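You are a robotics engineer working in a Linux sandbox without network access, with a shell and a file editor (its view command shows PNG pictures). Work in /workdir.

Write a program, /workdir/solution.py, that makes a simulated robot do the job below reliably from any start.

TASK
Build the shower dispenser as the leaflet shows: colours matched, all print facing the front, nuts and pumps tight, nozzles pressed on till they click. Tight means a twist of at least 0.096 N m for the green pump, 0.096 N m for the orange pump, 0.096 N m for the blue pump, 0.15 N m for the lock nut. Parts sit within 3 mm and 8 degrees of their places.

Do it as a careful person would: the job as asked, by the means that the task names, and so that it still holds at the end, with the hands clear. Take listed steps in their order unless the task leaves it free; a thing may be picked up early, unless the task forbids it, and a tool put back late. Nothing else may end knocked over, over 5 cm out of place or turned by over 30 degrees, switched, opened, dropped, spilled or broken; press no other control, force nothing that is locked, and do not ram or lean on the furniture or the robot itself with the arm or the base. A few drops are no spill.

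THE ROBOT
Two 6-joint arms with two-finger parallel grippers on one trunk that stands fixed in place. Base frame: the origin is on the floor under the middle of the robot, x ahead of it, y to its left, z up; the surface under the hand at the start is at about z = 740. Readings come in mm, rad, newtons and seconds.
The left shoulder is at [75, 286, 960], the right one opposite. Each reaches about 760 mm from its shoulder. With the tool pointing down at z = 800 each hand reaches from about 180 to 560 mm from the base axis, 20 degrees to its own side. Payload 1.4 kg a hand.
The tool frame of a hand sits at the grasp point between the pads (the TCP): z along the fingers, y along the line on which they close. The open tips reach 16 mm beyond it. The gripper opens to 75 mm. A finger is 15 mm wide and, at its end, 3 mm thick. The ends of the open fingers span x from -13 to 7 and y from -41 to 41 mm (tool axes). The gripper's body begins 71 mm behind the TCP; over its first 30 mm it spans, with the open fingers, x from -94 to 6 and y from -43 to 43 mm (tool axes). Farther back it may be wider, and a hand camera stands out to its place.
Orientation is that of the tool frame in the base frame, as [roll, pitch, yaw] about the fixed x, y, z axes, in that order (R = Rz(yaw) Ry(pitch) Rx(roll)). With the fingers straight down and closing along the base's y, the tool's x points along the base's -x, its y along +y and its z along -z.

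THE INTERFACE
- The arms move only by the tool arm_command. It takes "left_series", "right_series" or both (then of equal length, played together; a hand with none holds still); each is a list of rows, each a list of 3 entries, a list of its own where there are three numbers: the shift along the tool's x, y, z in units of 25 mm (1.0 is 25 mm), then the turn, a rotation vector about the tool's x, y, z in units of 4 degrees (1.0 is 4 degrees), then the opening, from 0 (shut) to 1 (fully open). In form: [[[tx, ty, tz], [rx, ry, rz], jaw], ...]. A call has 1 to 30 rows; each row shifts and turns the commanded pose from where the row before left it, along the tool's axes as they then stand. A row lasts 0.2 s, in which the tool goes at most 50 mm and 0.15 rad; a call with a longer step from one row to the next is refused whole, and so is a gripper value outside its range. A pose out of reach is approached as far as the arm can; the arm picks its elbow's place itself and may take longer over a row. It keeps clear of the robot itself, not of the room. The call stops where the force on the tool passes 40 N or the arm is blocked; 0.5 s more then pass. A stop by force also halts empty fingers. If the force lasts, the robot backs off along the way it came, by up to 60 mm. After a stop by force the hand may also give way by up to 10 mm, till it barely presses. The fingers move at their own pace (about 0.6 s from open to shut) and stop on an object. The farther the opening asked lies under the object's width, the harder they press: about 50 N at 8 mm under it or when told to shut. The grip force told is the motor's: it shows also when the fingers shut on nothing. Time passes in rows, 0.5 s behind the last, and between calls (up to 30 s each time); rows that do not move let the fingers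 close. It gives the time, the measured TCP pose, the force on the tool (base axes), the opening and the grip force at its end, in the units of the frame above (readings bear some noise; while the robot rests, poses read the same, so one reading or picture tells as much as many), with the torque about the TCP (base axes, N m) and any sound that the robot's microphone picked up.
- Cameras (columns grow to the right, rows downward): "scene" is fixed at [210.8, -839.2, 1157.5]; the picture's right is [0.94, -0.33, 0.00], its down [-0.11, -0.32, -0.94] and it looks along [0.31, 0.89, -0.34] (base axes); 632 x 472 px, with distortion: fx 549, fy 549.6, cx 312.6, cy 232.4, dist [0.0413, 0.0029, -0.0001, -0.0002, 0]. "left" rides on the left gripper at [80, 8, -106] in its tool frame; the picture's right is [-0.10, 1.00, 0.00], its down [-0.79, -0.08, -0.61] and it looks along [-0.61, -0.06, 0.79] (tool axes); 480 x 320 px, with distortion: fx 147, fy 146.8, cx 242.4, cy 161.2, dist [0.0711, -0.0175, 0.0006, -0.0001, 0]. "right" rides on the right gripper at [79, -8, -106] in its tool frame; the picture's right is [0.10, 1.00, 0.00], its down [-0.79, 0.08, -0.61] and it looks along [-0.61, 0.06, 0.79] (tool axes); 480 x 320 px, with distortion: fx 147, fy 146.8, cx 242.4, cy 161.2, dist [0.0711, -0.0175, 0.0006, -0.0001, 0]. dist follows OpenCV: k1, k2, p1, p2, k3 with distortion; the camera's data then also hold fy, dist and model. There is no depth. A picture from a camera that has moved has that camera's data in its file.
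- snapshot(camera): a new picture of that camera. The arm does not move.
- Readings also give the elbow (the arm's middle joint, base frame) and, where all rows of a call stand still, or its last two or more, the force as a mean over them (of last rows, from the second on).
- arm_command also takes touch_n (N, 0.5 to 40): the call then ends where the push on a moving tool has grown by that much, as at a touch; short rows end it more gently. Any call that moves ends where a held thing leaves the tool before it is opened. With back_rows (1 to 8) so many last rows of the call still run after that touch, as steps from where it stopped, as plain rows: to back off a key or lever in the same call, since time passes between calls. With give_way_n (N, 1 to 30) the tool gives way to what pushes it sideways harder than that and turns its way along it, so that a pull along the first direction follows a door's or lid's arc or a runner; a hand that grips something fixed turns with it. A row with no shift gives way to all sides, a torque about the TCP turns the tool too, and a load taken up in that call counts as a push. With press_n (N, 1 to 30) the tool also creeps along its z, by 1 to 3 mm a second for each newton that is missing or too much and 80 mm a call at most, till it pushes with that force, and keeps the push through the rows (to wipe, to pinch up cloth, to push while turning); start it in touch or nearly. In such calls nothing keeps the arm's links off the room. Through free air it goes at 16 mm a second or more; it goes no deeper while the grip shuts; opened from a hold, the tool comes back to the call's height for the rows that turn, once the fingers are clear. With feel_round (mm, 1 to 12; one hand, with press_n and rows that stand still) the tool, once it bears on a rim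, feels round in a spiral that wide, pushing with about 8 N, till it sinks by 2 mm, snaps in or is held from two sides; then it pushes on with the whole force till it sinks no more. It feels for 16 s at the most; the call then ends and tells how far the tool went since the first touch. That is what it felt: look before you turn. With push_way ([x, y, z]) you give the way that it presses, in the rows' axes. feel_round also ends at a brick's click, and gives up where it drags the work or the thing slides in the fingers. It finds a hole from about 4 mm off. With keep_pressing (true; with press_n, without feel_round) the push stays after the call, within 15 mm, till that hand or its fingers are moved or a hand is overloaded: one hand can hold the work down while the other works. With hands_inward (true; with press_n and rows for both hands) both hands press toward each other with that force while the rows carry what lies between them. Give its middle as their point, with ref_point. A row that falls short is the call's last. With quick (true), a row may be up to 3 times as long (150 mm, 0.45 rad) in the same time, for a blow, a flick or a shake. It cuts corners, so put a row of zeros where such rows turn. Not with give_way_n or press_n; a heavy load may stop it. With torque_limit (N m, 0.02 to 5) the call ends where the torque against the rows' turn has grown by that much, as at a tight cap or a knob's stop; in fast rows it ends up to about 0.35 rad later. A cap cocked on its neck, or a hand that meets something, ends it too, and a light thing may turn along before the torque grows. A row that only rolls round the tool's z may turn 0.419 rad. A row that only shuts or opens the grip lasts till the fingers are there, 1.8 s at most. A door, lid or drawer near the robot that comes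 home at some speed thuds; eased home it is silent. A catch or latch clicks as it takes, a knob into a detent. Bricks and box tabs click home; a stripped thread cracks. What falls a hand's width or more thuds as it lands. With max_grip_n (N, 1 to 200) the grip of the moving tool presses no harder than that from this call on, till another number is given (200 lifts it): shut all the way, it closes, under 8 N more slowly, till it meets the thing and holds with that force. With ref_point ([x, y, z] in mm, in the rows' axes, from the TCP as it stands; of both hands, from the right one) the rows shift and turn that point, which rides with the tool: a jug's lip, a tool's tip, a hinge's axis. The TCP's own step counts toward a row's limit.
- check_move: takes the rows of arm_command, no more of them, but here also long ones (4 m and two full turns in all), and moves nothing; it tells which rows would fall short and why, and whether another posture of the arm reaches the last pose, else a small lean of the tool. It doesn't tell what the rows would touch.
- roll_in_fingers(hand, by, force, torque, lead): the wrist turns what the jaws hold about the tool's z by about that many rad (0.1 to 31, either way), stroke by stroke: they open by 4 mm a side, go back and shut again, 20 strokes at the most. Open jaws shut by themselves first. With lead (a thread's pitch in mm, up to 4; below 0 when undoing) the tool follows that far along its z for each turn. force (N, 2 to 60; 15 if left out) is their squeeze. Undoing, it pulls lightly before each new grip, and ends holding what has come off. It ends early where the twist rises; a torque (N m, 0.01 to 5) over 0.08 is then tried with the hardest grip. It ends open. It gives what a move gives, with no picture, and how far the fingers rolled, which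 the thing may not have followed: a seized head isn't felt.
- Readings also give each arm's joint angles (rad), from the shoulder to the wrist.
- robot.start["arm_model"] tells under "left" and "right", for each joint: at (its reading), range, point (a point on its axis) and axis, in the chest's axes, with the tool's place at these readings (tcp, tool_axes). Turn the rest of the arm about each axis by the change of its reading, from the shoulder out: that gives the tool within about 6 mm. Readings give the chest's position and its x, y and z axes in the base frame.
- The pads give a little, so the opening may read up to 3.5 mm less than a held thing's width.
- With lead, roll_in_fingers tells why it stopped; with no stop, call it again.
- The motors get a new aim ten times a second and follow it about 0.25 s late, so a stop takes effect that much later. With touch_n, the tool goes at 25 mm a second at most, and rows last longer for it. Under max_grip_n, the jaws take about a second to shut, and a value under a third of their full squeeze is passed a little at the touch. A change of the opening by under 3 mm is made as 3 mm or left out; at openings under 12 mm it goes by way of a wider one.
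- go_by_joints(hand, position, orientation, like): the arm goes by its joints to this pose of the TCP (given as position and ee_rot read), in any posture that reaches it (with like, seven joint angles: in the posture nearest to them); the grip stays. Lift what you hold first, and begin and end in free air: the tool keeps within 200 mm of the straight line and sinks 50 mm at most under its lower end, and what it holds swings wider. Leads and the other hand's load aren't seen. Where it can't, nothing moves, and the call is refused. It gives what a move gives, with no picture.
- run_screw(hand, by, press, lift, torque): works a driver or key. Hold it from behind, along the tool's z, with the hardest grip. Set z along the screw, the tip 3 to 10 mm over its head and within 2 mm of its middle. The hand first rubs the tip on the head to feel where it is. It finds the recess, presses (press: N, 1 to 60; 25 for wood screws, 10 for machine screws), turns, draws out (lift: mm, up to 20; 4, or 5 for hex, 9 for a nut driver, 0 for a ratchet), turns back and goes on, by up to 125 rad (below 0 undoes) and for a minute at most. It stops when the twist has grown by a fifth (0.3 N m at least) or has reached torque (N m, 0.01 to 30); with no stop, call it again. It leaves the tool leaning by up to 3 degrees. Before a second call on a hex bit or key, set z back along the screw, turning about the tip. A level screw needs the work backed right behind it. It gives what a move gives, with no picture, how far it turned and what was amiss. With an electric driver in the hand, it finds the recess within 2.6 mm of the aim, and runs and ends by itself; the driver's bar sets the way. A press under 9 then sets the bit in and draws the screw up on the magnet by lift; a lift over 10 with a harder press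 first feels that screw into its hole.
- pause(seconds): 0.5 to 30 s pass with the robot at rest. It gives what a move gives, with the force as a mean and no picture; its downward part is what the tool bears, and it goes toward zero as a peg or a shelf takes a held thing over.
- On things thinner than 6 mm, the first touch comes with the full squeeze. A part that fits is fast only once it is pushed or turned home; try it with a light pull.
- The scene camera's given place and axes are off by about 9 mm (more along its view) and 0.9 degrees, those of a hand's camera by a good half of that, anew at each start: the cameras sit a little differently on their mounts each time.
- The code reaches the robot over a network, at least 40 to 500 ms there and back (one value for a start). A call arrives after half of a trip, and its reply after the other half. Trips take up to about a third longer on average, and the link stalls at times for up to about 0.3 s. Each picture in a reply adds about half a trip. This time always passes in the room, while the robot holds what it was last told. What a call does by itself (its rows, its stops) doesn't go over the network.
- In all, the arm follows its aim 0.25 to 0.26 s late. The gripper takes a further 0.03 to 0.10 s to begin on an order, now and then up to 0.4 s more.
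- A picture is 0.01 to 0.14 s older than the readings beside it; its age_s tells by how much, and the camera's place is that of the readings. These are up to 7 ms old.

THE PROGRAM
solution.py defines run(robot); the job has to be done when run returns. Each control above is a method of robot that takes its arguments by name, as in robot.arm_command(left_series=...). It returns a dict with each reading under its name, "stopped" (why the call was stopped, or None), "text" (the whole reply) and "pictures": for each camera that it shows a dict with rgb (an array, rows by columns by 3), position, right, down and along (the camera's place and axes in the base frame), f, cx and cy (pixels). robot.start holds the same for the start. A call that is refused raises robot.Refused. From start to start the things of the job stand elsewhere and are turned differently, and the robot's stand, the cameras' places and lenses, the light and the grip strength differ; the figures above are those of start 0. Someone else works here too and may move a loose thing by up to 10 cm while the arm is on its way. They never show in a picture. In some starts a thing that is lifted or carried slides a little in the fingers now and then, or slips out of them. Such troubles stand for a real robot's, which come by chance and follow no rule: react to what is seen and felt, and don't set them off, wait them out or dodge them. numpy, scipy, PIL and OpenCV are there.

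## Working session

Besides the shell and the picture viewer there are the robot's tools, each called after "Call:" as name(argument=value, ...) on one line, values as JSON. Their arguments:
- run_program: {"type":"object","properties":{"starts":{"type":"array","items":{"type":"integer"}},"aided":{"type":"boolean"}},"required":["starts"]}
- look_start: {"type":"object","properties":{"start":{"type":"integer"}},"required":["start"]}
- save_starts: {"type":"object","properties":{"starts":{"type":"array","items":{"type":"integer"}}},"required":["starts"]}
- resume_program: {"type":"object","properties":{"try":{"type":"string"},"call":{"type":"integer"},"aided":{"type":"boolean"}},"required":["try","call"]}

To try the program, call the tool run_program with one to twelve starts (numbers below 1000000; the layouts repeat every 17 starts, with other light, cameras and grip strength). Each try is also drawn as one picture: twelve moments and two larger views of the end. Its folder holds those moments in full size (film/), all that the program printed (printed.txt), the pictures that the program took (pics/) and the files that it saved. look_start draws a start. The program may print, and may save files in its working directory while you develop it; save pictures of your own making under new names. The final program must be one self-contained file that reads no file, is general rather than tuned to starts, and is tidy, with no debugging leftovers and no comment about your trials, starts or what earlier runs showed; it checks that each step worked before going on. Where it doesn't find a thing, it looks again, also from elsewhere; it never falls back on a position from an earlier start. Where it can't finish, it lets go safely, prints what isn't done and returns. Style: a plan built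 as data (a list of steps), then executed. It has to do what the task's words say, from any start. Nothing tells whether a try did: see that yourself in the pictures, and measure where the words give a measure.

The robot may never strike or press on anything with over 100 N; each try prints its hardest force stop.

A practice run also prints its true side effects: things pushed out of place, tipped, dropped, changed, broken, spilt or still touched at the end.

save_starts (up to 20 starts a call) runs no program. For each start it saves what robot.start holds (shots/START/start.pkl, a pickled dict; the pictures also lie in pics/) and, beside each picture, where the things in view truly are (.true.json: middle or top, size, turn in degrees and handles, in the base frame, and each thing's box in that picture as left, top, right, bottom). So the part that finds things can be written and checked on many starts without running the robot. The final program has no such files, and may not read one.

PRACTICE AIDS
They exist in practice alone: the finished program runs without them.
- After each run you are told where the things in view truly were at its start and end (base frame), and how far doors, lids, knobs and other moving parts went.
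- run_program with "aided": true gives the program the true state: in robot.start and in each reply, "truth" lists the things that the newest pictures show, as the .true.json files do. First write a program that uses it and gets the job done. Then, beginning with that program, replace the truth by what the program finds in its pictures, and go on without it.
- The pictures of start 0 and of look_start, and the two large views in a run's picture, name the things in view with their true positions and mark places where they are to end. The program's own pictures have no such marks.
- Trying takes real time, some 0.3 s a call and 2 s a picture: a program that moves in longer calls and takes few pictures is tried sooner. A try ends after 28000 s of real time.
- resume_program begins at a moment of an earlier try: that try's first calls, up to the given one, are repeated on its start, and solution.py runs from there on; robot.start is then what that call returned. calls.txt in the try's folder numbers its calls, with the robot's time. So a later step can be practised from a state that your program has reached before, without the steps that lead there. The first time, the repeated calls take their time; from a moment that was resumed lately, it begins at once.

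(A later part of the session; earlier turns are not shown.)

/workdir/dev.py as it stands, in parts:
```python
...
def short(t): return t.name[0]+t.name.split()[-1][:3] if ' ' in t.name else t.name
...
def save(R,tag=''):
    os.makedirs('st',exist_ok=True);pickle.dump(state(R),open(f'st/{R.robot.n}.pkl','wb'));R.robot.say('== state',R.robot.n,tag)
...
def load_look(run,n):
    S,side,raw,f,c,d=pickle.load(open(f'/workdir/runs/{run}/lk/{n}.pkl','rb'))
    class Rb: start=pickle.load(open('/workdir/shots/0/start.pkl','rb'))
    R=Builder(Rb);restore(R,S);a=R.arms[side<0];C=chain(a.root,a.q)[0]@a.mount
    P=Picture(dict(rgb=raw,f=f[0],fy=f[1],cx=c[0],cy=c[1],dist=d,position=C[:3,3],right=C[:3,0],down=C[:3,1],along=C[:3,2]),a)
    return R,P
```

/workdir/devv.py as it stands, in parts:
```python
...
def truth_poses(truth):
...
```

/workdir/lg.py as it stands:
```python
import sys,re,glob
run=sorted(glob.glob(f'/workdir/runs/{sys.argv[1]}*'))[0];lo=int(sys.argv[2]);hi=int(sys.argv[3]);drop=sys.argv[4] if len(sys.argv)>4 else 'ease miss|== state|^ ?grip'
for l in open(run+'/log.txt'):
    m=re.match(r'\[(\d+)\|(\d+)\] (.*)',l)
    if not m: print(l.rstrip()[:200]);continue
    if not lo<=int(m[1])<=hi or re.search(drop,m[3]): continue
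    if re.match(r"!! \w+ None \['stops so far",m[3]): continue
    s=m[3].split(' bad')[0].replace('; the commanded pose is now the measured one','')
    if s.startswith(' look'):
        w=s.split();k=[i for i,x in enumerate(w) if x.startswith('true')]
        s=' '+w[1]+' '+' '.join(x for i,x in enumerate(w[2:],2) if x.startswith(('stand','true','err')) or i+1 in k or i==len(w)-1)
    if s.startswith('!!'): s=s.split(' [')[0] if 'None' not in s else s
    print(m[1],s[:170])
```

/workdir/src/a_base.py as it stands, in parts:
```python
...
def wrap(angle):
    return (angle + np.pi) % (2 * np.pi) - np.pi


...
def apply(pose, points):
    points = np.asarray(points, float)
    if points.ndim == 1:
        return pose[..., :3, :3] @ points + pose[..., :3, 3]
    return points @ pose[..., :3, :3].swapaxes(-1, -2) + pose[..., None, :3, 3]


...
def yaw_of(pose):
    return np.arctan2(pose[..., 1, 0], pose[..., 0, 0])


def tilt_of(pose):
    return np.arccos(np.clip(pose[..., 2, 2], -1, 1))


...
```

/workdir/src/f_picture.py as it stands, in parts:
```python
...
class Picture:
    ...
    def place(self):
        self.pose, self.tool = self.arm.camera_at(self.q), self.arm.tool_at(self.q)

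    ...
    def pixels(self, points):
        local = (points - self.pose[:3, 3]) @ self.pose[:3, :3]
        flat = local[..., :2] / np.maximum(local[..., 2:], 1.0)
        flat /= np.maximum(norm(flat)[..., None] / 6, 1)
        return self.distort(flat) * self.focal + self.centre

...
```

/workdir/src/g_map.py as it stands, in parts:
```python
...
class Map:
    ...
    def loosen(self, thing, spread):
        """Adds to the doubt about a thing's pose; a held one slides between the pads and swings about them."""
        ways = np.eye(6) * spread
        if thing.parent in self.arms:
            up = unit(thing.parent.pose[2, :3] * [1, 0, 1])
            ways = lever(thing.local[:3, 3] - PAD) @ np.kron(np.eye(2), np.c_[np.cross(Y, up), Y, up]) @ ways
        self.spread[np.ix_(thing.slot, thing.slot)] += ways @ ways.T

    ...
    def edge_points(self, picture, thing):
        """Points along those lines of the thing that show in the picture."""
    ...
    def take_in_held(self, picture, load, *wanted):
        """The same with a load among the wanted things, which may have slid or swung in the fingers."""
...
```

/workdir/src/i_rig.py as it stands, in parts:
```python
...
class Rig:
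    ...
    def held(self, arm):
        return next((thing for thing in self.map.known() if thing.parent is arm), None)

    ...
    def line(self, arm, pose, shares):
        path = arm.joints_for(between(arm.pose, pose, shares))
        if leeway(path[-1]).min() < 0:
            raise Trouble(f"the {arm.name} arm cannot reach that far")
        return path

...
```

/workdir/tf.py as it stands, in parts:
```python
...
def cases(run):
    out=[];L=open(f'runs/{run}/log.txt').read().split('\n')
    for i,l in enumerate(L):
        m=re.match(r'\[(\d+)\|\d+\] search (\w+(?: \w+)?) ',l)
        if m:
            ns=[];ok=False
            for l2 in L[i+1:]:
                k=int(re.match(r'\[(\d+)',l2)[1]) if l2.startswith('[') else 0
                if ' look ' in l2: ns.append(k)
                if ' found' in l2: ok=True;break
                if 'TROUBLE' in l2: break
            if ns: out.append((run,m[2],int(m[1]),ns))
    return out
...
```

```bash
cd /workdir; cat rh.py; cat dry.py; cat dev.py | head -150; cat stub.py
```

```text
# replay of held looks: previous state + this picture
from dev import *
import glob
def replay(run,n0,n1):
    ns=sorted(int(f.split('/')[-1][:-4]) for f in glob.glob(f'runs/{run}/lk/*.pkl'));ns=[n for n in ns if n0<=n<=n1]
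    R,_=load_look(run,ns[0]);R.robot=type('S',(),{})()
    for t in R.things.values(): t.gripped=t.local
    for n in ns[1:]:
        R2,P2=load_look(run,n);a=R.arms[P2.arm.side<0];a.q=P2.q;a.opening=P2.arm.opening;load=R.held(a)
        if not load or not R2.held(P2.arm): break
        P2.arm=a;P2.place();R.robot.truth=R2.robot=pickle.load(open(f'runs/{run}/lk/{n}.tru','rb'))
        built=R.built();R.map.loosen(built[0],MOVED/5);t0=time.time()
        fits=R.map.take_in_held(P2,load,*dict.fromkeys([*built,load]))
        R2.robot=R.robot
        print(run[-4:],n,short(load),f'{fits[load] or 0:.2f}',rel_truth(R,load),'was',rel_truth(R2,R2.things[load.name]).split('err')[-1],f'{time.time()-t0:.1f}s')
if __name__=='__main__':
    for a in eval(sys.argv[1]): replay(*a)
# kinematic dry run of the whole job on the true layouts
from lay import *
class Dry(Builder):
    t=0;looks=0;log=None;hits=None;width=0
    def call(s,c,**a): s.t+=.75;return None
    def look(s,arm,*w): s.t+=.4;s.looks+=1;s.fits={t:1 for t in s.things.values()};return True
    def follow(s,arm,path,lead):
        path=np.array(path);n=len(path);s.t+=.75+.2*n
        if leeway(path).min()<0: s.log.append(f'LIMIT{leeway(path).min():.2f}')
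        if s.check:
            pts=s.skin(arm)[::3];qs=np.vstack([arm.q,path]);qs=np.vstack([qs[1:],(qs[1:]+qs[:-1])/2]);W=apply(arm.tool_at(qs),pts).reshape(-1,3);nh=len(hand_skin(arm.side,30))//3
            hand=np.tile(np.arange(len(pts))<nh-30,len(qs))
            for th in s.map.known():
                if th.parent is arm: continue
                m=(norm(W-th.middle)<th.kind.radius)&(hand|s.moving)
                if m.any() and (d:=depth_in(th.kind,apply(inverse(th.pose),W[m])))>.3: s.log.append(f'HIT {short(th)} {d:.0f}')
        arm.q=arm.aim=path[-1]
    moving=False;check=False
    def drive(s,*a,**k): s.moving=True;super().drive(*a,**k);s.moving=False
    def ease(s,arm,pose,*a,**k):
        if pose[2,3]<arm.pose[2,3]-1 and (l:=s.held(arm)) and hasattr(s,'floor'): pose=shifted(pose,Z*max(0,s.floor-(pose@l.local)[2,3]))
        super().ease(arm,pose,*a,**k)
    def insert(s,t,h,seat,d): s.floor=(h.pose@seat)[2,3];super().insert(t,h,seat,d)
    def slot_in(s,t,h,seat,d): s.floor=(h.pose@seat)[2,3];super().slot_in(t,h,seat,d)
    def play(s,t,h): s.t+=9;return 0
    def settle(s,arm,pose,*a,**k): s.ease(arm,pose,*a,**k)
    def relax(s,arm): s.t+=1.1
    def grip(s,arm,o,n=200): arm.jaw=o/75;arm.opening=o if o else s.width;s.t+=1.2
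    def close_on(s,t,arm,g):
        s.width=g.width;s.floor=TABLE;T=t.pose@g.pose;s.log.append(f"{short(t)}:{arm.name[0].upper()}{round(np.arccos(-T[2,2])/DEG)}")
        arm.opening=min(g.width+16,75);return super().close_on(t,arm,g)
    def set_down(s,t,p): s.log.append('park');s.floor=p[2,3];super().set_down(t,p)
    def slide_along(s,st,pl): s.ghosts+=list(pose_at(pl[::3]));super().slide_along(st,pl);s.log.append(f'>{f1(st.pose[:2,3].round())}{yaw_of(st.pose)/DEG:.0f}')
    def winding(s,a,w): r=super().winding(a,w);s.log.append(f'w{r.arm.name[0].upper()}{r.pitch}/{r.arc:.0f}');s.turned=0;s.width=w;r.arm.opening=w+16;return r
    def stroke(s,axis,th,w,back,arc):
        s.turned+=arc;s.t+=2.4+.2*(back+arc)/22;w.arm.opening=th.width;w.arm.q=w.arm.aim=w.arm.joints_for(grasps_round(axis,th.width,[w.heading-arc],w.pitch)[0]);return s.turned>360*th.turns
    def press(s,a): s.t+=3;s.log.append(f'soft{pressing(a,a.q)[1]:.1f}');s.np=getattr(s,'np',0)+1;return s.np!=1
    def search(s,t,*a,**k): t.known=True
def dry(st,check=False,edit=None,stages=None):
    R=world(st,Dry);R.log=[];R.ghosts=[];R.check=check;t0=time.time()
    for a in R.arms: a.q=a.aim=a.resting
    R.astray=False
    for t in R.things.values(): t.votes[0]=2
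    if edit: edit(R)
    im0=R
    left=R.carry_out(PLAN[:stages])
    print(st,f'{R.t:.0f}s {R.looks}pics cpu{time.time()-t0:.0f}',*R.log,'LEFT' if left else '',*[s.part for s in left[:1]],flush=True);return R
if __name__=='__main__':
    sts=eval(sys.argv[1]);stages=int(sys.argv[2]);ims=[]
    for st in sts:
        R=dry(st,len(sys.argv)>3,stages=stages);ims.append(draw(R,R.ghosts))
    mont(ims,4,labels=list(sts))
# dev wrapper: logging, truth comparison, state for resuming
from devv import *
import traceback
def f1(x): return np.array2string(np.asarray(x,float),precision=1,separator=',').replace(' ','').replace('.,',',').replace('.]',']')
class Spy:
    def __init__(s,r): s.r=r;s.start=r.start;s.Refused=r.Refused;s.n=0;s.t=0;s.truth=None;s.last=None;s.log=open('log.txt','w',buffering=1);s.npic=0;s.peak=None
    def say(s,*a): print(f'[{s.n}|{s.t:.0f}]',*a,file=s.log)
    def __getattr__(s,k):
        def f(**a):
            r=getattr(s.r,k)(**a);s.n+=1;s.t=r.get('t',s.t)
            if k=='snapshot': s.truth=r.get('truth');s.npic+=1
            else:
                s.peak=max((getattr(s,'peak',None) or r['left_wrist_force'],r['left_wrist_force'],r['right_wrist_force']),key=lambda f:f[2]);s.last=r
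                odd=[l for l in r['text'].split('\n') if not l.startswith(('left','right','t:','chest','stops so far'))]
                if odd or r['stopped']: s.say('!!',k,r['stopped'],odd)
            return r
        return f
def short(t): return t.name[0]+t.name.split()[-1][:3] if ' ' in t.name else t.name
def pname(p): return None if p is None else p.name
def state(R):
    M=R.map
    return dict(n=R.robot.n,spread=M.spread.astype(np.float32),area=getattr(R,'area',None),arms=[{k:getattr(a,k) for k in('errors','aim','droop','jaw','last_look','tint','q','opening','mount','root','swing')} for a in M.arms],
      things={n:(t.local,pname(t.parent),t.known,t.votes) for n,t in M.things.items()},gripped={n:t.gripped for n,t in M.things.items()},extra={k:v for k,v in vars(R).items() if k in('done','clicked','astray')},busy=R.arms.index(R.busy))
def restore(R,S):
    M=R.map;M.spread=S['spread'].astype(float);R.area=S['area'];nodes={**M.things,**{a.name:a for a in M.arms},None:None}
    for a,d in zip(M.arms,S['arms']): vars(a).update(d)
    for n,(l,p,k,pl) in S['things'].items(): t=M.things[n];t.local,t.parent,t.known,t.votes=l,nodes[p],k,(pl if np.shape(pl)==t.votes.shape else t.votes)
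    for n,g in S.get('gripped',{}).items(): M.things[n].gripped=g
    vars(R).update(S.get('extra',{}));R.busy=R.arms[S.get('busy',0)]
def save(R,tag=''):
    os.makedirs('st',exist_ok=True);pickle.dump(state(R),open(f'st/{R.robot.n}.pkl','wb'));R.robot.say('== state',R.robot.n,tag)
def resumed(cls,robot,run,n,st):
    first=pickle.load(open(f'/workdir/shots/{st}/start.pkl','rb'));spy=Spy(robot);spy.start=first;spy.n=n
    R=cls(spy);restore(R,pickle.load(open(f'/workdir/runs/{run}/st/{n}.pkl','rb')));return R
def rel_truth(R,t):
    """estimate minus truth, relative to the stand (stand axes)"""
    T=truth_poses(R.robot.truth or[]);st=R.things['stand']
    if 'stand' not in T or t is st: return ''
    c=[x for x in R.robot.truth if x['name'].replace('lock ','')==('nut' if 'nut' in t.name else t.name)]
    if not c: return ''
    pts=apply(t.pose,t.kind.corners);mid=(pts.min(0)+pts.max(0))/2 if tilt_of(t.pose)>.5 else t.middle
    x=min(c,key=lambda x:norm(x['centre']-mid));tr=apply(inverse(T['stand']),x['centre'])
    return f"true{f1(tr)}y{wrap(x['yaw']*DEG-yaw_of(T['stand']))/DEG:.0f}t{x['tilt']:.0f} err{f1(apply(inverse(st.pose),mid)-tr)}"
def traced(cls):
    class D(cls):
        def look(s,arm,*w):
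            err=None
            try: r=super().look(arm,*w)
            except Trouble as e: err=e
            got=s.fits
            os.makedirs('lk',exist_ok=True);P=s.picture
            pickle.dump(s.robot.truth,open(f'lk/{s.robot.n}.tru','wb'));pickle.dump((state(s),P.arm.side,P.raw,P.focal,P.centre,P.dist),open(f'lk/{s.robot.n}.pkl','wb'))
            s.robot.say(' look',arm.name[0],*[f"{short(t)}:{-1 if got[t] is None else got[t]:.2f}".replace('0.','.')+(' '+rel_truth(s,t) if t is w[-1] or t.parent is arm else '') for t in w if got[t] is not None or t is w[-1]],'bad',*[short(t) for t,v in got.items() if v==0 and t not in w])
            if err: raise err
            return r
        def ease(s,arm,pose,*a,**k):
            super().ease(arm,pose,*a,**k);m=step_between(pose,arm.pose);s.robot.say(' ease miss',f1(m[:3]),f1(m[3:]/DEG),'lag',f1((arm.aim-arm.q)*1000))
        def grip(s,arm,*a,**k):
            super().grip(arm,*a,**k);s.robot.say(' grip',f1(a),'->',arm.opening,s.robot.last[arm.name+'_finger_force'])
        def take(s,t,arm,g):
            T=t.pose@g.pose;s.robot.say('take',t.name,arm.name,f1(t.pose[:3,3]),'head',round(yaw_of(T@frame(rotation=DOWN))/DEG),'pitch',round(np.arccos(-T[2,2])/DEG),'w',g.width);return super().take(t,arm,g)
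        def set_down(s,t,p):
            s.robot.say('set_down',t.name,f1(p[:3,3]),round(yaw_of(p)/DEG),round(tilt_of(p)/DEG));return super().set_down(t,p)
        def insert(s,t,*a,**k):
            s.robot.say('insert',t.name);return super().insert(t,*a,**k)
        def slot_in(s,t,*a,**k):
            s.robot.say('slot_in',t.name);return super().slot_in(t,*a,**k)
        def grope(s,t,h,poses,**k):
            super().grope(t,h,poses,**k);m=step_between(poses[-1],s.place_on(t,h));s.robot.say(' grope',len(poses),'at',f1(s.place_on(t,h)[:3,3]),'miss',f1(m[:3]),f1(m[3:]/DEG))
        def feel_in(s,t,h,seat,rim,aside):
            r=super().feel_in(t,h,seat,rim,aside);s.robot.say(' feel_in',r,f1(aside),f'{s.rise_over(t,h,seat)-rim:.1f}');return r
        def feel_on(s,t,h,seat,rim,aside):
            if OFFSET and t.name not in s.__dict__.setdefault('tested',[]):
                s.tested.append(t.name);a=len(s.tested)*2.4+OFFSET[0];off=aside+5*np.array([np.cos(a),np.sin(a),0]);aim=shifted(seat,off+(rim-1.5)*Z)
                s.ease(t.parent,s.tool_for(t,h.pose@aim),speed=25);s.grope(t,h,aim[None]);s.robot.say(' OFFSET test',f1(off));s.play(t,h)
                s.settle(t.parent,s.tool_for(t,h.pose@shifted(s.place_on(t,h),0*Z),15));s.settle(t.parent,s.tool_for(t,h.pose@shifted(seat,aside),rim+ABOVE));s.line_up(t,h,shifted(seat,aside),rim+ABOVE)
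            r=super().feel_on(t,h,seat,rim,aside);s.robot.say(' feel_on',r,f1(aside),f'{s.rise_over(t,h,seat)-rim:.1f}');return r
        def play(s,t,h):
            r=super().play(t,h);s.robot.truth=s.robot.r.snapshot(camera=t.parent.name).get('truth');s.robot.n+=1;s.robot.say(f' play {r:.1f}',rel_truth(s,t));return r
        def grip_in_place(s,t):
            s.robot.say('grip_in_place');return super().grip_in_place(t)
        def rebase(s):
            if s.astray: s.robot.say(' rebase',*[round(a.distance_to(a.aim)) for a in s.arms])
            return super().rebase()
        def press(s,a):
            s.robot.peak=None;p=a.pose;n=s.robot.n;so=pressing(a,a.q)[1];r=super().press(a);m=step_between(p,a.pose);s.robot.say(' press',r,f'soft {so:.1f} calls',s.robot.n-n,f1(m[:3]),f1(m[3:]/DEG),f1(s.robot.peak));return r
        def let_go(s,arm,t,*a):
            super().let_go(arm,t,*a)
            if 'nozzle' in t.name and t.parent: s.look_at_work(arm,t)
        def search(s,t,*a,**k):
            s.robot.say('search',t.name,f1(t.middle));save(s,'search');r=super().search(t,*a,**k);s.robot.say(' found',f1(t.middle),'tilt',round(tilt_of(t.pose)/DEG),'yaw',round(wrap(yaw_of(t.pose)-yaw_of(s.things['stand'].pose))/DEG),f1(t.votes),rel_truth(s,t));return r
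        def inspect(s,t):
            s.robot.say('inspect',t.name,f1(t.votes));super().inspect(t);s.robot.say(' inspected',f1(t.votes))
        def slide_along(s,t,p):
            s.robot.say('slide',f1(p[0]*[1,1,1/DEG]),'->',f1(p[-1]*[1,1,1/DEG]));super().slide_along(t,p);T=truth_poses(s.robot.truth or[]).get('stand')
            s.robot.say(' slid est',f1(t.pose[:2,3]),round(yaw_of(t.pose)/DEG),'true',*(() if T is None else (f1(T[:3,3]),round(yaw_of(T)/DEG))));save(s,'slid')
        def longest_hold(s,t,p):
            r=super().longest_hold(t,p);s.robot.say(' hold',r[0].name,r[2],'of',len(p),'to',f1(p[r[2]-1][:2,3]),round(yaw_of(p[r[2]-1])/DEG));return r
        def winding(s,*a):
            r=super().winding(*a);s.robot.say(' winding',r.arm.name,*r[1:]);return r
        def stroke(s,ax,th,w,b,arc):
            r=super().stroke(ax,th,w,b,arc);a=w.arm;m=apply(inverse(ax),apply(a.pose,PAD));s.robot.say(f' stroke {arc:.0f} twist {r:.3f} lag {STIFFNESS[5]*(a.q-a.aim)[5]:.2f} tq {a.wrench[5]:.2f} open {a.opening} pad',f1(m));return r
        def scrub(s,arm,pose,*a):
            super().scrub(arm,pose,*a);m=step_between(pose,arm.pose);s.robot.say(' scrub',a,'miss',f1(m[:3]),f1(m[3:]/DEG))
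        def survey(s):
            super().survey();s.robot.say('unknown',[n for n,t in s.things.items() if not t.known]);save(s,'survey')
    for name in ['attempt']:
        def f(s,step,name=name,**k):
            s.robot.say('STEP',step.part)
            try: getattr(cls,name)(s,step,**k)
            except Trouble as e:
                s.robot.say('TROUBLE',step.part,e,[f'{x.name}' for x in traceback.extract_tb(e.__traceback__)][1:]);save(s,'trouble')
                s.troubles=getattr(s,'troubles',0)+1
                if s.troubles>=MAXT[0]: raise KeyboardInterrupt
                raise
            s.done=getattr(s,'done',[])+[step.part];save(s,'done '+step.part)
        setattr(D,name,f)
    return D
MAXT=[4];OFFSET=[]
def full(robot,resume=None,maxt=4,stages=None):
    MAXT[0]=maxt
    R=resumed(traced(Builder),robot,*resume) if resume else traced(Builder)(Spy(robot))
    try:
        if not resume: R.survey()
        done=getattr(R,'done',[])
        left=R.carry_out([[s for s in stage if s.part not in done] for stage in PLAN[:stages]]);R.withdraw();print('left',len(left))
    except KeyboardInterrupt: print('gave up')
    except Exception: traceback.print_exc(file=R.robot.log);print('crash')
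    R.robot.say('END cpu',time.process_time(),'pics',R.robot.npic)
def load_look(run,n):
    S,side,raw,f,c,d=pickle.load(open(f'/workdir/runs/{run}/lk/{n}.pkl','rb'))
    class Rb: start=pickle.load(open('/workdir/shots/0/start.pkl','rb'))
    R=Builder(Rb);restore(R,S);a=R.arms[side<0];C=chain(a.root,a.q)[0]@a.mount
    P=Picture(dict(rgb=raw,f=f[0],fy=f[1],cx=c[0],cy=c[1],dist=d,position=C[:3,3],right=C[:3,0],down=C[:3,1],along=C[:3,2]),a)
    return R,P
import sys; sys.path.insert(0,'/workdir')
from dev import *
def run(robot):
    n=int(os.getcwd().split('start')[-1])
    if n%3==0: OFFSET.append(n)
    full(robot,maxt=12)
```

```bash
cd /workdir; for r in 1075 1080 1082; do echo == $r; grep -n "nozzle\|noz:" runs/035_start$r/log.txt | grep -v "^.*ease" | cut -c1-190 | awk 'NR<=200' | grep -v "STEP" | sed -e 's/stand:[.0-9]* //; s/[gob]fla:[.0-9]* //g; s/[gob]nam:[.0-9]* //g; s/[fs]nut:[.0-9]* //g; s/[gob]pum:[.0-9]* //g; s/bar:[.0-9]* //' | cut -c1-130 | head -42; done
```

```text
== 1075
425:[450|1079] take green nozzle right [338.6,-428.2,740] head -106 pitch 30 w 21.2
426:[453|1088]  look r gnoz:.87 true[414,-77.6,9]y-106t0 err[0.9,-2.6,1.9] bad
430:[459|1097]  look r gnoz:.66 true[413.1,-80.6,55]y-108t0 err[0.2,-2.6,1.2] bad
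431:[459|1097] set_down green nozzle [275.3,198,740] 0 0
432:[462|1110]  look r gnoz:.64 true[-188.6,-157.7,36]y90t1 err[-0.9,-1.3,1.3] bad
435:[467|1117]  look r gnoz:.82 true[-190.6,-157.7,9]y89t0 err[-0.2,0.5,0.1] bad
436:[467|1117] take green nozzle left [281.4,200.6,740] head 57 pitch 20 w 21.2
437:[470|1128]  look l gnoz:.82 true[-190.6,-157.7,9]y89t0 err[-1.6,2.5,0.3] bad
441:[475|1136]  look l gnoz:.72 true[-189.6,-156.7,54]y89t0 err[-2.3,3,-0.2] bad
442:[477|1141]  look l gnoz:.66 true[-65.9,-3.3,192]y4t1 err[-0.2,2.3,-0.
443:[477|1141] insert green nozzle
445:[479|1145]  look l gnoz:.67 true[-63,-1.2,182]y4t1 err[0,2.5,-0.4] ba
447:[481|1148]  look l gnoz:.69 true[-62.9,-5.2,178]y4t1 err[0.2,2.8,-0.3
449:[483|1152]  look l gnoz:.70 true[-60.9,-5.1,181]y4t1 err[0.4,2.2,-0.5
464:[498|1192]  look l gnoz:.72 true[-60.9,-5.1,180]y4t1 err[0.3,2.4,-0.6
466:[500|1196]  look l gnoz:.72 true[-61.9,-4.2,180]y5t1 err[-0.2,2.1,0.2
468:[502|1200]  look l gnoz:.70 true[-60.9,-4.1,181]y5t1 err[-0,2.2,-0.3]
483:[517|1240]  look l gnoz:.62 true[-62.8,-6.2,167]y5t2 err[0.1,2.4,-0.2
485:[519|1244]  look l gnoz:.60 true[-62.8,-6.2,168]y4t2 err[0.3,2.5,0.2]
487:[521|1248]  look l gnoz:.67 true[-60,-2.1,182]y4t1 err[-0.2,2.8,0.3] 
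489:[523|1251]  look l gnoz:.64 true[-61,-2.1,180]y4t1 err[0.4,2.3,0.3] b
504:[538|1292]  look l gnoz:.70 true[-60.9,-5.1,183]y5t1 err[0.1,2.5,-0.4
506:[540|1295]  look l gnoz:.73 true[-61.8,-6.2,181]y5t1 err[0.3,2,0.4] b
521:[555|1336]  look l gnoz:.74 true[-60.9,-5.1,177]y4t1 err[0.4,1.8,-0.2
539:[578|1384]  look l gnoz:.84 true[61.9,7.1,91]y42t0 err[0.3,1.5,0.5] b
540:[578|1384] == state 578 done green nozzle
542:[578|1384] take orange nozzle right [407.5,-467.1,739.9] head -59 pitch 20 w 21.2
543:[581|1393]  look r onoz:.78 true[467.2,-7.8,9]y153t0 err[-0.6,4.7,-2.4] bad
547:[586|1402]  look r onoz:.53 true[466.2,-9.9,52]y154t1 err[-0.7,4.4,-2.4] bad
548:[586|1402] set_down orange nozzle [290.3,-305.5,740] 180 0
549:[588|1409]  look r onoz:.64 true[289.5,-138,34]y-87t1 err[2.9,2.9,0.3] bad
552:[593|1417]  look r onoz:.74 true[289.4,-134,9]y-86t0 err[1.6,3.7,-0.4] bad stand ofla bfla
553:[593|1417] take orange nozzle right [294.8,-305.7,740] head -60 pitch 20 w 21.2
554:[595|1422]  look r onoz:.80 true[289.4,-134,9]y-86t0 err[1.8,3.5,-0.4] bad
557:[599|1428]  look r onoz:.54 true[289.4,-134,55]y-86t0 err[1.8,3.8,-0.5] bad
558:[601|1434]  look r gnoz:.54 onoz:.56 true[1,-2,189]y1t1 err[1.4,0.8,0
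559:[601|1434] insert orange nozzle
561:[603|1438]  look r gnoz:.52 onoz:.52 true[0.1,-3,179]y2t1 err[0.3,1.4
563:[605|1442]  look r gnoz:.57 onoz:.52 true[0.1,-4,176]y2t1 err[1,1.3,0
578:[620|1483]  look r gnoz:.48 onoz:.00 true[1.1,-7,166]y2t1 err[0.9,1.3
580:[622|1486]  look r gnoz:.55 onoz:.00 true[1.1,-7,166]y2t1 err[0.7,1,0
582:[624|1490]  look r gnoz:.49 onoz:.47 true[1.1,-7,166]y2t1 err[0.5,1.6
== 1080
19:[33|57] take blue nozzle right [526.4,-36.7,740] head 48 pitch 20 w 21.2
20:[35|92]  look r bnoz:.00 true[88.2,-187.9,9]y-21t0 err[-45.4,60.3,0.4] bad onam
21:[35|92] search blue nozzle [524,-48.1,748.9]
27:[41|110] take blue nozzle right [583.2,-85.6,740] head 82 pitch 40 w 21.2
28:[43|122]  look r bnoz:.89 true[88.2,-187.9,9]y-21t0 err[-1.4,-1.9,0.6] bad
31:[47|128]  look r bnoz:.81 true[85,-188.2,49]y-20t1 err[-0.5,-2.2,0.6] bad
32:[47|128] set_down blue nozzle [418.1,-196.1,740] -60 0
33:[49|134]  look r bnoz:.79 true[-103.6,-246.2,34]y-72t2 err[-1.4,-0.7,0.1] bad opum
36:[54|142]  look r bnoz:.89 true[-102.9,-247.5,9]y-73t0 err[-1.2,-0.9,0.6] bad
589:[628|1557] take green nozzle right [347.5,-247.9,740.1] head 17 pitch 10 w 21.2
590:[630|1564]  look r gnoz:.77 true[311.1,-113.4,9]y-14t0 err[0.7,-0.3,1.3] bad stand gfla ofla bar fnut
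594:[635|1573]  look r gnoz:.64 true[313.1,-113.5,53]y-16t0 err[0.6,1.5,1] bad stand gfla ofla bar bnam fnut
595:[635|1573] set_down green nozzle [299.6,-112,740] -90 0
596:[637|1579]  look r gnoz:.66 true[180.2,-162.2,33]y-6t2 err[1.1,0.5,0.5] bad stand bfla
599:[642|1586]  look r gnoz:.74 true[178.2,-159.1,9]y-6t0 err[0.6,1.2,1.1] bad stand bfla
600:[642|1586] take green nozzle left [301.3,-113.9,740] head -31 pitch 20 w 21.2
601:[645|1597]  look l gnoz:.66 true[178.2,-159.1,9]y-6t0 err[1.1,-0.5,0.9] bad bar rack
605:[651|1607]  look l gnoz:.53 true[178.2,-159.1,49]y-6t1 err[1.2,-0.4,1.2] bad bar
606:[653|1613]  look l gnoz:.54 true[-59.1,-5,182]y-3t1 err[0.9,0.2,0.6] 
607:[653|1613] insert green nozzle
609:[655|1617]  look l gnoz:.56 true[-59.1,-3,175]y-3t2 err[0.9,-0.3,0.8]
611:[657|1621]  look l gnoz:.62 true[-62.1,-2.9,176]y-3t2 err[1.1,-0.2,0.
613:[659|1625]  look l gnoz:.59 true[-63.1,-3.9,177]y-3t2 err[1.1,0.1,0.8
623:[668|1645]  look l gnoz:.55 true[-61.1,-4.9,176]y-3t1 err[0.3,-0.1,0.
625:[670|1649]  look l gnoz:.60 true[-62,-0.9,179]y-3t2 err[0.6,-0.9,0.2]
627:[672|1653]  look l gnoz:.59 true[-62.1,-3.9,178]y-3t2 err[-0,-0.2,0.5
642:[687|1695]  look l gnoz:.59 true[-63.1,-2.9,177]y-3t2 err[0.2,0,0.4] 
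644:[689|1699]  look l gnoz:.63 true[-62,-1.9,178]y-3t2 err[0.5,-0.2,1] b
646:[691|1703]  look l gnoz:.58 true[-62.1,-2.9,178]y-3t2 err[0.3,-0.2,0.
661:[706|1745]  look l gnoz:.51 true[-63.1,-2.9,178]y-3t2 err[1,0.1,-0.5]
676:[721|1787]  look l gnoz:.54 true[-63.1,-2.9,178]y-3t2 err[1.1,0.1,0.1
678:[723|1791]  look l gnoz:.54 true[-62.1,-3.9,178]y-3t2 err[0.5,0.7,-0.
680:[725|1795]  look l gnoz:.56 true[-62.1,-4.9,179]y-3t2 err[1,0.7,-0.6]
695:[740|1837]  look l gnoz:.52 true[-61.1,-4.9,178]y-3t2 err[0.9,0.5,-0.
697:[742|1841]  look l gnoz:.55 true[-61.1,-3.9,179]y-3t2 err[0.7,0.5,-0.
712:[757|1883]  look l gnoz:.00 true[-64.1,-6.9,167]y-3t3 err[0.9,1,-0.1]
714:[759|1887]  look l gnoz:.00 true[-64.1,-6.9,168]y-3t3 err[0.8,1.1,-1.
716:[761|1891]  look l gnoz:.47 true[-65.1,-5.9,176]y-3t2 err[1.3,1,-0.9]
730:[774|1930] TROUBLE green nozzle the green nozzle did not go in ['attempt', 'click_on', 'bring', 'insert', 'insert']
733:[777|1933]  look l gnoz:.56 true[-62,-0.9,190]y-3t1 err[1.1,1,-1.2] b
734:[777|1933] insert green nozzle
736:[779|1937]  look l gnoz:.53 true[-60,-1,176]y-3t1 err[0.3,1.1,-0.4] b
== 1082
486:[529|1193] take green nozzle right [382.4,-370.1,739.9] head -29 pitch 40 w 21.2
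487:[531|1199]  look r gnoz:.81 true[285.7,-43.1,9]y4t0 err[-1.4,-0.8,1.3] bad
490:[535|1205]  look r gnoz:.65 true[288.7,-45,54]y3t1 err[-1.8,0.2,0.4] bad
491:[537|1210]  look r gnoz:.48 true[-59.9,-5.1,187]y4t2 err[-1.8,2.2,-0.3] bad
492:[537|1210] insert green nozzle
494:[539|1214]  look r gnoz:.66 true[-58.9,-5.1,174]y5t2 err[-1.5,1.4,0.6] bad
496:[541|1217]  look r gnoz:.63 true[-60.9,-4.1,178]y5t2 err[-1.3,0.9,0.1] bad
511:[556|1257]  look r gnoz:.64 true[-60,-3,179]y4t2 err[-2.3,-0.2,0.1] bad
524:[574|1287]  look r gnoz:.87 true[61.9,8.1,91]y20t0 err[0.4,0.2,0.8] bad
525:[574|1287] == state 574 done green nozzle
527:[574|1287] take orange nozzle right [377.7,-470,739.9] head -50 pitch 30 w 21.2
528:[576|1292]  look r onoz:.77 true[380.9,-50.4,9]y-15t0 err[-0.5,4.1,0.8] bad
531:[580|1298]  look r onoz:.71 true[381,-52.4,52]y-15t0 err[-1.3,5,0.1] bad
532:[582|1303]  look r gnoz:.93 onoz:.71 true[2.1,-4,188]y4t1 err[-1.8,0.5,0.5] ba
533:[582|1303] insert orange nozzle
535:[584|1306]  look r gnoz:.96 onoz:.67 true[1.1,-4,175]y4t1 err[-1.1,0.7,0.5] ba
550:[599|1345]  look r gnoz:.97 onoz:.72 true[2.1,-5,168]y4t2 err[-2.1,-0.1,0.2] b
552:[601|1348]  look r gnoz:.97 onoz:.73 true[2.1,-5,168]y4t2 err[-1.9,-0.3,0.7] b
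554:[603|1352]  look r gnoz:.96 onoz:.73 true[1,-1,187]y4t2 err[-1.6,-0.2,0.1] bad
556:[605|1355]  look r gnoz:.96 onoz:.73 true[3.1,-2.9,185]y5t2 err[-2.4,0.1,0.1] 
571:[620|1394]  look r gnoz:.96 onoz:.70 true[4,1.1,189]y4t2 err[-1.9,-0.8,1.2] bad
573:[622|1398]  look r gnoz:.96 onoz:.75 true[4,-0.9,187]y5t2 err[-2.4,-0.1,1.3] bad
575:[624|1401]  look r gnoz:.96 onoz:.71 true[2,0,190]y5t2 err[-2.1,-0.2,0.7] bad
577:[626|1404]  look r gnoz:.96 onoz:.71 true[3,-0.9,187]y5t2 err[-1.7,-0.6,0.9] bad
592:[641|1443]  look r gnoz:.96 onoz:.70 true[4,-1.9,190]y5t3 err[-2,-0.2,1.3] bad
594:[643|1446]  look r gnoz:.93 onoz:.74 true[4,-1.9,190]y5t3 err[-1.9,-0.7,1] bad
596:[645|1449]  look r gnoz:.96 onoz:.75 true[4,-0.9,189]y5t3 err[-2.6,-0.8,0.9] bad
598:[647|1452]  look r gnoz:.96 onoz:.72 true[3,-0.9,189]y5t3 err[-2,-1.1,0.9] bad
613:[662|1492]  look r gnoz:.96 onoz:.66 true[4,-0.9,187]y5t3 err[-2.6,-0.4,1.3] bad
615:[664|1495]  look r gnoz:.97 onoz:.76 true[4,0.1,188]y5t3 err[-2.5,-0.3,0.8] bad
617:[666|1498]  look r gnoz:.96 onoz:.76 true[4,0.1,188]y5t3 err[-2.4,-1.1,1.6] bad
619:[668|1501]  look r gnoz:.96 onoz:.69 true[4,-0.9,188]y5t3 err[-2.7,-0.8,1.4] bad
634:[683|1540]  look r gnoz:.96 onoz:.78 true[3,-0.9,190]y5t3 err[-2.6,-0.6,1.5] bad
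636:[685|1543]  look r gnoz:.96 onoz:.71 true[2.1,-3,188]y5t3 err[-2.1,-0.6,1] bad
638:[687|1546]  look r gnoz:.96 onoz:.76 true[1,-2,190]y5t4 err[-2.8,-0.4,0.8] bad
640:[689|1549]  look r gnoz:.96 onoz:.74 true[1,0,189]y5t4 err[-2.2,-1,1.5] bad
654:[702|1586] TROUBLE orange nozzle the orange nozzle did not go in ['attempt', 'click_on', 'bring', 'insert', 'insert']
657:[704|1587]  look r gnoz:.96 onoz:.71 true[3,-1.9,189]y5t3 err[-2.4,-1.4,0.8] b
658:[704|1587] insert orange nozzle
660:[706|1590]  look r gnoz:.86 onoz:.73 true[3.1,-3.9,175]y5t3 err[-2.3,-0.8,1.2]
662:[708|1594]  look r gnoz:.91 onoz:.66 true[1,0,178]y5t4 err[-2.2,-1.5,1.7] bad
664:[710|1597]  look r gnoz:.90 onoz:.74 true[4.1,-2.9,177]y5t3 err[-2.1,-1,1.3] b
```

```bash
cd /workdir; python3 lg.py 035_start1076 72 100 | cut -c1-170; time python3 rh.py "[('035_start1076',79,93)]"
```

```text
73  l gfla:.80 true[-197.7,-185,65]y83t0 err[0.9,-0.8,0.9]
77  l gfla:.81 true[-200.7,-183.1,111]y83t1 err[0.4,-0.3,1.4]
79  l stand:.89 gfla:.62 true[-63.3,8.8,113]y0t1 err[-0.2,0.2,0.1]
79 insert green flask
81  l stand:.88 gfla:.65 true[-62.4,10.8,105]y0t1 err[0.7,-0.2,-0.6]
83  l stand:.88 gfla:.52 true[-63.3,7.8,100]y5t1 err[1.2,0.3,-0.7]
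85  grope 25 at [-60.8,10.9,24.7] miss [1.2,2.9,0.8] [0.4,-0.3,-0.1]
86  grope 25 at [-59.9,8.7,24] miss [2.1,0.7,0.1] [0.2,-0.4,0]
86  feel_in False [0,0,0] -1.4
89  l stand:.88 gfla:.00 true[-63.3,7.8,99]y5t2 err[0.6,-0.6,-1.4]
91  l stand:.89 gfla:.00 true[-63.4,9.8,102]y5t2 err[0.3,-1.2,-1.7]
93  l stand:.89 gfla:.00 true[-61.3,7.9,101]y6t2 err[0,-0.7,-1.6]
95  grope 25 at [-63.6,5.7,23.5] miss [-1.6,-2.3,-0.4] [-0.7,0.1,0.1]
96  grope 25 at [-59.5,10.9,23.3] miss [2.5,2.9,-0.6] [0.6,-0.6,-0.5]
96  feel_in False [0,0,0] -2.1
99  l stand:.90 gfla:.47 true[-60.5,11.9,103]y6t3 err[1,-0.7,-0.9]
1076 81 gfla 0.65 true[-62.4,10.8,105]y0t1 err[0.7,-0.2,-0.6] was [0.7,-0.2,-0.6] 0.4s
1076 83 gfla 0.52 true[-63.3,7.8,100]y5t1 err[1.2,0.3,-0.7] was [1.2,0.3,-0.7] 0.5s
1076 89 gfla 0.00 true[-63.3,7.8,99]y5t2 err[0.6,-0.6,-1.4] was [0.6,-0.6,-1.4] 0.9s
1076 91 gfla 0.00 true[-63.4,9.8,102]y5t2 err[0.3,-1.2,-1.7] was [0.3,-1.2,-1.7] 0.9s
1076 93 gfla 0.00 true[-61.3,7.9,101]y6t2 err[0,-0.7,-1.6] was [0,-0.7,-1.6] 0.8s
real	0m5.268s
user	0m5.076s
sys	0m0.116s
```

```bash
cd /workdir; cat > ty.py <<'EOF'
# yaw error of held things: replay of held looks with more twist allowed
from dev import *
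import glob,re
def yerr(R,t):
    T=truth_poses(R.robot.truth or[]);c=[x for x in R.robot.truth if x['name']==t.name]
    if not c or 'stand' not in T or tilt_of(t.pose)>.3: return None
    return wrap(yaw_of(t.pose)-yaw_of(R.things['stand'].pose)-c[0]['yaw']*DEG+yaw_of(T['stand']))/DEG
def seqs(run,what):
    out=[];cur=None
    for l in open(f'runs/{run}/log.txt'):
        m=re.match(r'\[(\d+)\|\d+\]\s+(.*)',l)
        if not m: continue
        n,s=int(m[1]),m[2]
        if s.startswith('grip [0'): cur=[]
        if s.startswith('take '): name=s
        if s.startswith('look') and cur is not None: cur.append(n)
        if s.startswith(('grope','set_down','TROUBLE')) and cur is not None:
            if s.startswith('grope') and what in name and len(cur)>1: out.append(cur)
            cur=None
    return out
def replay(run,ns,extra):
    R,_=load_look(run,ns[0]);R.robot=type('S',(),{})();res=[]
    load=[R.held(a) for a in R.arms if R.held(a)]
    if not load: return
    load=load[0];R.map.loosen(load,np.array([0,0,0,0,0,extra]))
    for n in ns:
        R2,P2=load_look(run,n);a=R.arms[P2.arm.side<0];a.q=P2.q;a.opening=P2.arm.opening
        P2.arm=a;P2.place();R.robot.truth=R2.robot=pickle.load(open(f'runs/{run}/lk/{n}.tru','rb'));R2.robot=R.robot
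        if n==ns[0]: fits=R.map.take_in_held(P2,load,load)
        else:
            built=R.built();R.map.loosen(built[0],MOVED/5);fits=R.map.take_in_held(P2,load,*dict.fromkeys([*built,load]))
        last=yerr(R,load),yerr(R2,R2.things[load.name]),fits[load] or 0
    return short(load),*last
if __name__=='__main__':
    what,extra=sys.argv[1],float(sys.argv[2]);E=[]
    for run in sorted(glob.glob('runs/035_*')):
        run=run[5:];line=[]
        for ns in seqs(run,what):
            r=replay(run,ns,extra)
            if r and r[1] is not None: line.append(f'{ns[0]}{r[0]} {r[2]:.1f}>{r[1]:.1f}({r[3]:.2f})');E.append(r[1:3])
        print(run[-4:],*line,flush=True)
    E=np.array(E);print('rms new,old',np.sqrt((E**2).mean(0)),'max',np.abs(E).max(0))
EOF
(timeout 500 python3 ty.py nozzle 0.06 > v/ty1.txt 2>&1 &) ; timeout 500 python3 ty.py flask 0.06 > v/ty2.txt 2>&1; sleep 5; cat v/ty1.txt v/ty2.txt
```

```text
1072 452gnoz 2.7>3.3(0.57) 682gnoz 1.8>1.8(0.54) 786onoz 2.9>3.2(0.65) 1042onoz 0.9>0.8(0.74) 1182bnoz 1.6>-1.5(0.71)
1073 565gnoz -0.7>-1.2(0.54) 632onoz 0.3>0.5(0.52) 728bnoz 1.8>1.8(0.57)
1075 475gnoz -4.2>-5.5(0.71) 599onoz -0.7>-0.2(0.52) 673bnoz 4.4>5.4(0.67)
1076 639gnoz 1.4>-1.3(0.60) 673onoz -1.7>-1.3(0.60) 853bnoz 4.8>5.4(0.71)
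1078 532gnoz 0.3>1.3(0.61) 576onoz -2.2>-2.3(0.56) 845onoz 2.5>3.4(0.68) 934bnoz -0.3>-0.7(0.65) 1187bnoz 0.0>0.7(0.59)
1072 41gfla 0.3>0.2(0.62) 61ofla 1.1>-0.1(0.85)
1073 111gfla 0.2>0.2(0.57) 134ofla 0.9>1.0(0.61) 160bfla 0.3>0.3(0.70)
1075 53gfla 0.3>0.2(0.80) 78ofla 0.2>-0.3(0.66)
1076 77gfla -4.9>-4.8(0.53) 186gfla 0.5>0.5(0.65) 211ofla 1.8>2.0(0.75)
1078 137bfla 1.1>1.1(0.68)
1079 158gfla 0.7>0.5(0.54) 206bfla 0.2>0.1(0.76)
1080 134bfla 2.0>2.3(0.75)
1081 72ofla -0.1>-0.2(0.63)
1082 66gfla 0.1>0.1(0.84) 89ofla 0.1>0.2(0.68) 127bfla 0.1>0.0(0.88)
1083 155ofla -0.6>-0.7(0.62) 176bfla -1.0>-0.9(0.95)
1084 117ofla 2.1>2.5(0.61) 142bfla 0.0>-0.1(0.74)
1086 76gfla 0.8>0.8(0.96) 109ofla 1.0>1.1(0.70) 135bfla -1.0>-1.2(0.77)
rms new,old [1.35 1.33] max [4.77 4.9 ]
```

```bash
cd /workdir; cat v/ty1.txt | tail -8; cat lk.py; grep -n "^\[8[5-7][0-9]|" runs/035_start1076/log.txt | cut -c1-60,150-260 | head -20
```

```text
1072 452gnoz 2.7>3.3(0.57) 682gnoz 1.8>1.8(0.54) 786onoz 2.9>3.2(0.65) 1042onoz 0.9>0.8(0.74) 1182bnoz 1.6>-1.5(0.71)
1073 565gnoz -0.7>-1.2(0.54) 632onoz 0.3>0.5(0.52) 728bnoz 1.8>1.8(0.57)
1075 475gnoz -4.2>-5.5(0.71) 599onoz -0.7>-0.2(0.52) 673bnoz 4.4>5.4(0.67)
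1076 639gnoz 1.4>-1.3(0.60) 673onoz -1.7>-1.3(0.60) 853bnoz 4.8>5.4(0.71)
1078 532gnoz 0.3>1.3(0.61) 576onoz -2.2>-2.3(0.56) 845onoz 2.5>3.4(0.68) 934bnoz -0.3>-0.7(0.65) 1187bnoz 0.0>0.7(0.59)
from dev import *
run=sys.argv[1];run=sorted(glob.glob(f'runs/{run}*'))[0][5:];ns=eval(sys.argv[2]);sc=float(sys.argv[3]) if len(sys.argv)>3 else 1;crop=eval(sys.argv[4]) if len(sys.argv)>4 else (80,0,400,240)
ims=[]
for n in ns:
    R,P=load_look(run,n);ims.append(overlay(R.map,P,sc=2,crop=crop,hand=False))
mont(ims,max(1,int(1400/(ims[0].shape[1]*sc))),sc,labels=ns)
817:[850|1909]  ease miss [0.8,0.9,-1.3] [0.2,-0.2,-0.1] lag
818:[851|1910]  grip [0] -> 20.7 49.5
819:[853|1911]  look r bnoz:.67 true[169.7,-104.1,55]y-13t0 
820:[855|1914]  look r stand:.85 bar:.91 snut:.55 gfla:.00 gbnoz:.70 true[62.2,-4.8,189]y-4t0 err[0.7,0.9,0.3] bad
821:[855|1914] insert blue nozzle
822:[856|1917]  ease miss [-1.3,-0.6,-2.2] [-0.2,0.5,0.1] la
823:[857|1917]  look r stand:.81 bar:.92 snut:.49 gfla:.00 gbnoz:.66 true[62.2,-5.8,176]y-4t1 err[0.7,1.3,0.9] bad
824:[858|1920]  ease miss [1.9,-0.3,0.4] [-0,-0.1,-0] lag [2
825:[859|1920]  look r stand:.82 bar:.91 snut:.57 gfla:.00 gbnoz:.67 true[61.1,-2.9,179]y-4t1 err[0.9,1.1,0.6] bad
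826:[860|1923]  ease miss [-1.5,-1.7,-3.5] [-0.1,0.3,0] lag 
827:[861|1923]  look r stand:.85 bar:.91 snut:.56 gfla:.00 gbnoz:.72 true[63.3,-6.8,175]y-5t1 err[0.6,1.6,0.5] bad
828:[862|1926]  ease miss [0.9,-0.6,0.3] [0.1,-0.1,-0.1] lag
829:[863|1926]  look r stand:.82 bar:.93 snut:.60 gfla:.00 gbnoz:.70 true[61.2,-3.9,179]y-5t1 err[0.9,0.9,0.4] bad
830:[864|1929]  ease miss [-0.5,1.8,2.4] [0.1,-0.3,0] lag [-
831:[865|1931]  grope 1 at [-0.5,-0.5,131] miss [-0.5,-0.5,-
832:[866|1937]  grope 25 at [-1.1,-1.2,128.9] miss [-1.1,-1.
833:[867|1940]  grope 7 at [4.3,-0.1,129] miss [-4.6,1.1,1.6
834:[868|1943]  grope 7 at [-3.6,-1.3,128.9] miss [7.5,-0.1,
835:[869|1946]  grope 4 at [-0.3,0.7,128.4] miss [-0.7,1.4,1
836:[870|1946]  play 8.0 true[61.2,-3.9,163]y-5t3 err[0.3,0.
```

```bash
cd /workdir; cat > lz.py <<'EOF'
from dev import *
ims=[];lab=[]
for run,n in eval(sys.argv[1]):
    R,P=load_look('035_start%d'%run,n);t=R.held(P.arm);c=P.pixels(t.middle).round().astype(int);crop=(c[0]-32,c[1]-36,c[0]+32,c[1]+32)
    im=cv2.resize(P.raw[crop[1]:crop[3],crop[0]:crop[2]],None,fx=6,fy=6,interpolation=cv2.INTER_CUBIC).astype(np.uint8)
    im2=im.copy();e=R.map.edge_points(P,t);px=(P.pixels(apply(t.pose,e.points))-crop[:2]+.5)*6
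    for p in px: cv2.circle(im2,tuple(int(v) for v in p),2,(255,0,0),-1)
    ims.append(np.vstack([im,im2]));lab.append(f'{run} {n}')
from PIL import Image
Image.fromarray(np.hstack(ims)).save('v/m.png')
EOF
python3 lz.py "[(1075,481),(1076,859),(1075,679),(1072,790)]"; cat v/ty1.txt | tail -8
```

```text
1072 452gnoz 2.7>3.3(0.57) 682gnoz 1.8>1.8(0.54) 786onoz 2.9>3.2(0.65) 1042onoz 0.9>0.8(0.74) 1182bnoz 1.6>-1.5(0.71)
1073 565gnoz -0.7>-1.2(0.54) 632onoz 0.3>0.5(0.52) 728bnoz 1.8>1.8(0.57)
1075 475gnoz -4.2>-5.5(0.71) 599onoz -0.7>-0.2(0.52) 673bnoz 4.4>5.4(0.67)
1076 639gnoz 1.4>-1.3(0.60) 673onoz -1.7>-1.3(0.60) 853bnoz 4.8>5.4(0.71)
1078 532gnoz 0.3>1.3(0.61) 576onoz -2.2>-2.3(0.56) 845onoz 2.5>3.4(0.68) 934bnoz -0.3>-0.7(0.65) 1187bnoz 0.0>0.7(0.59)
```

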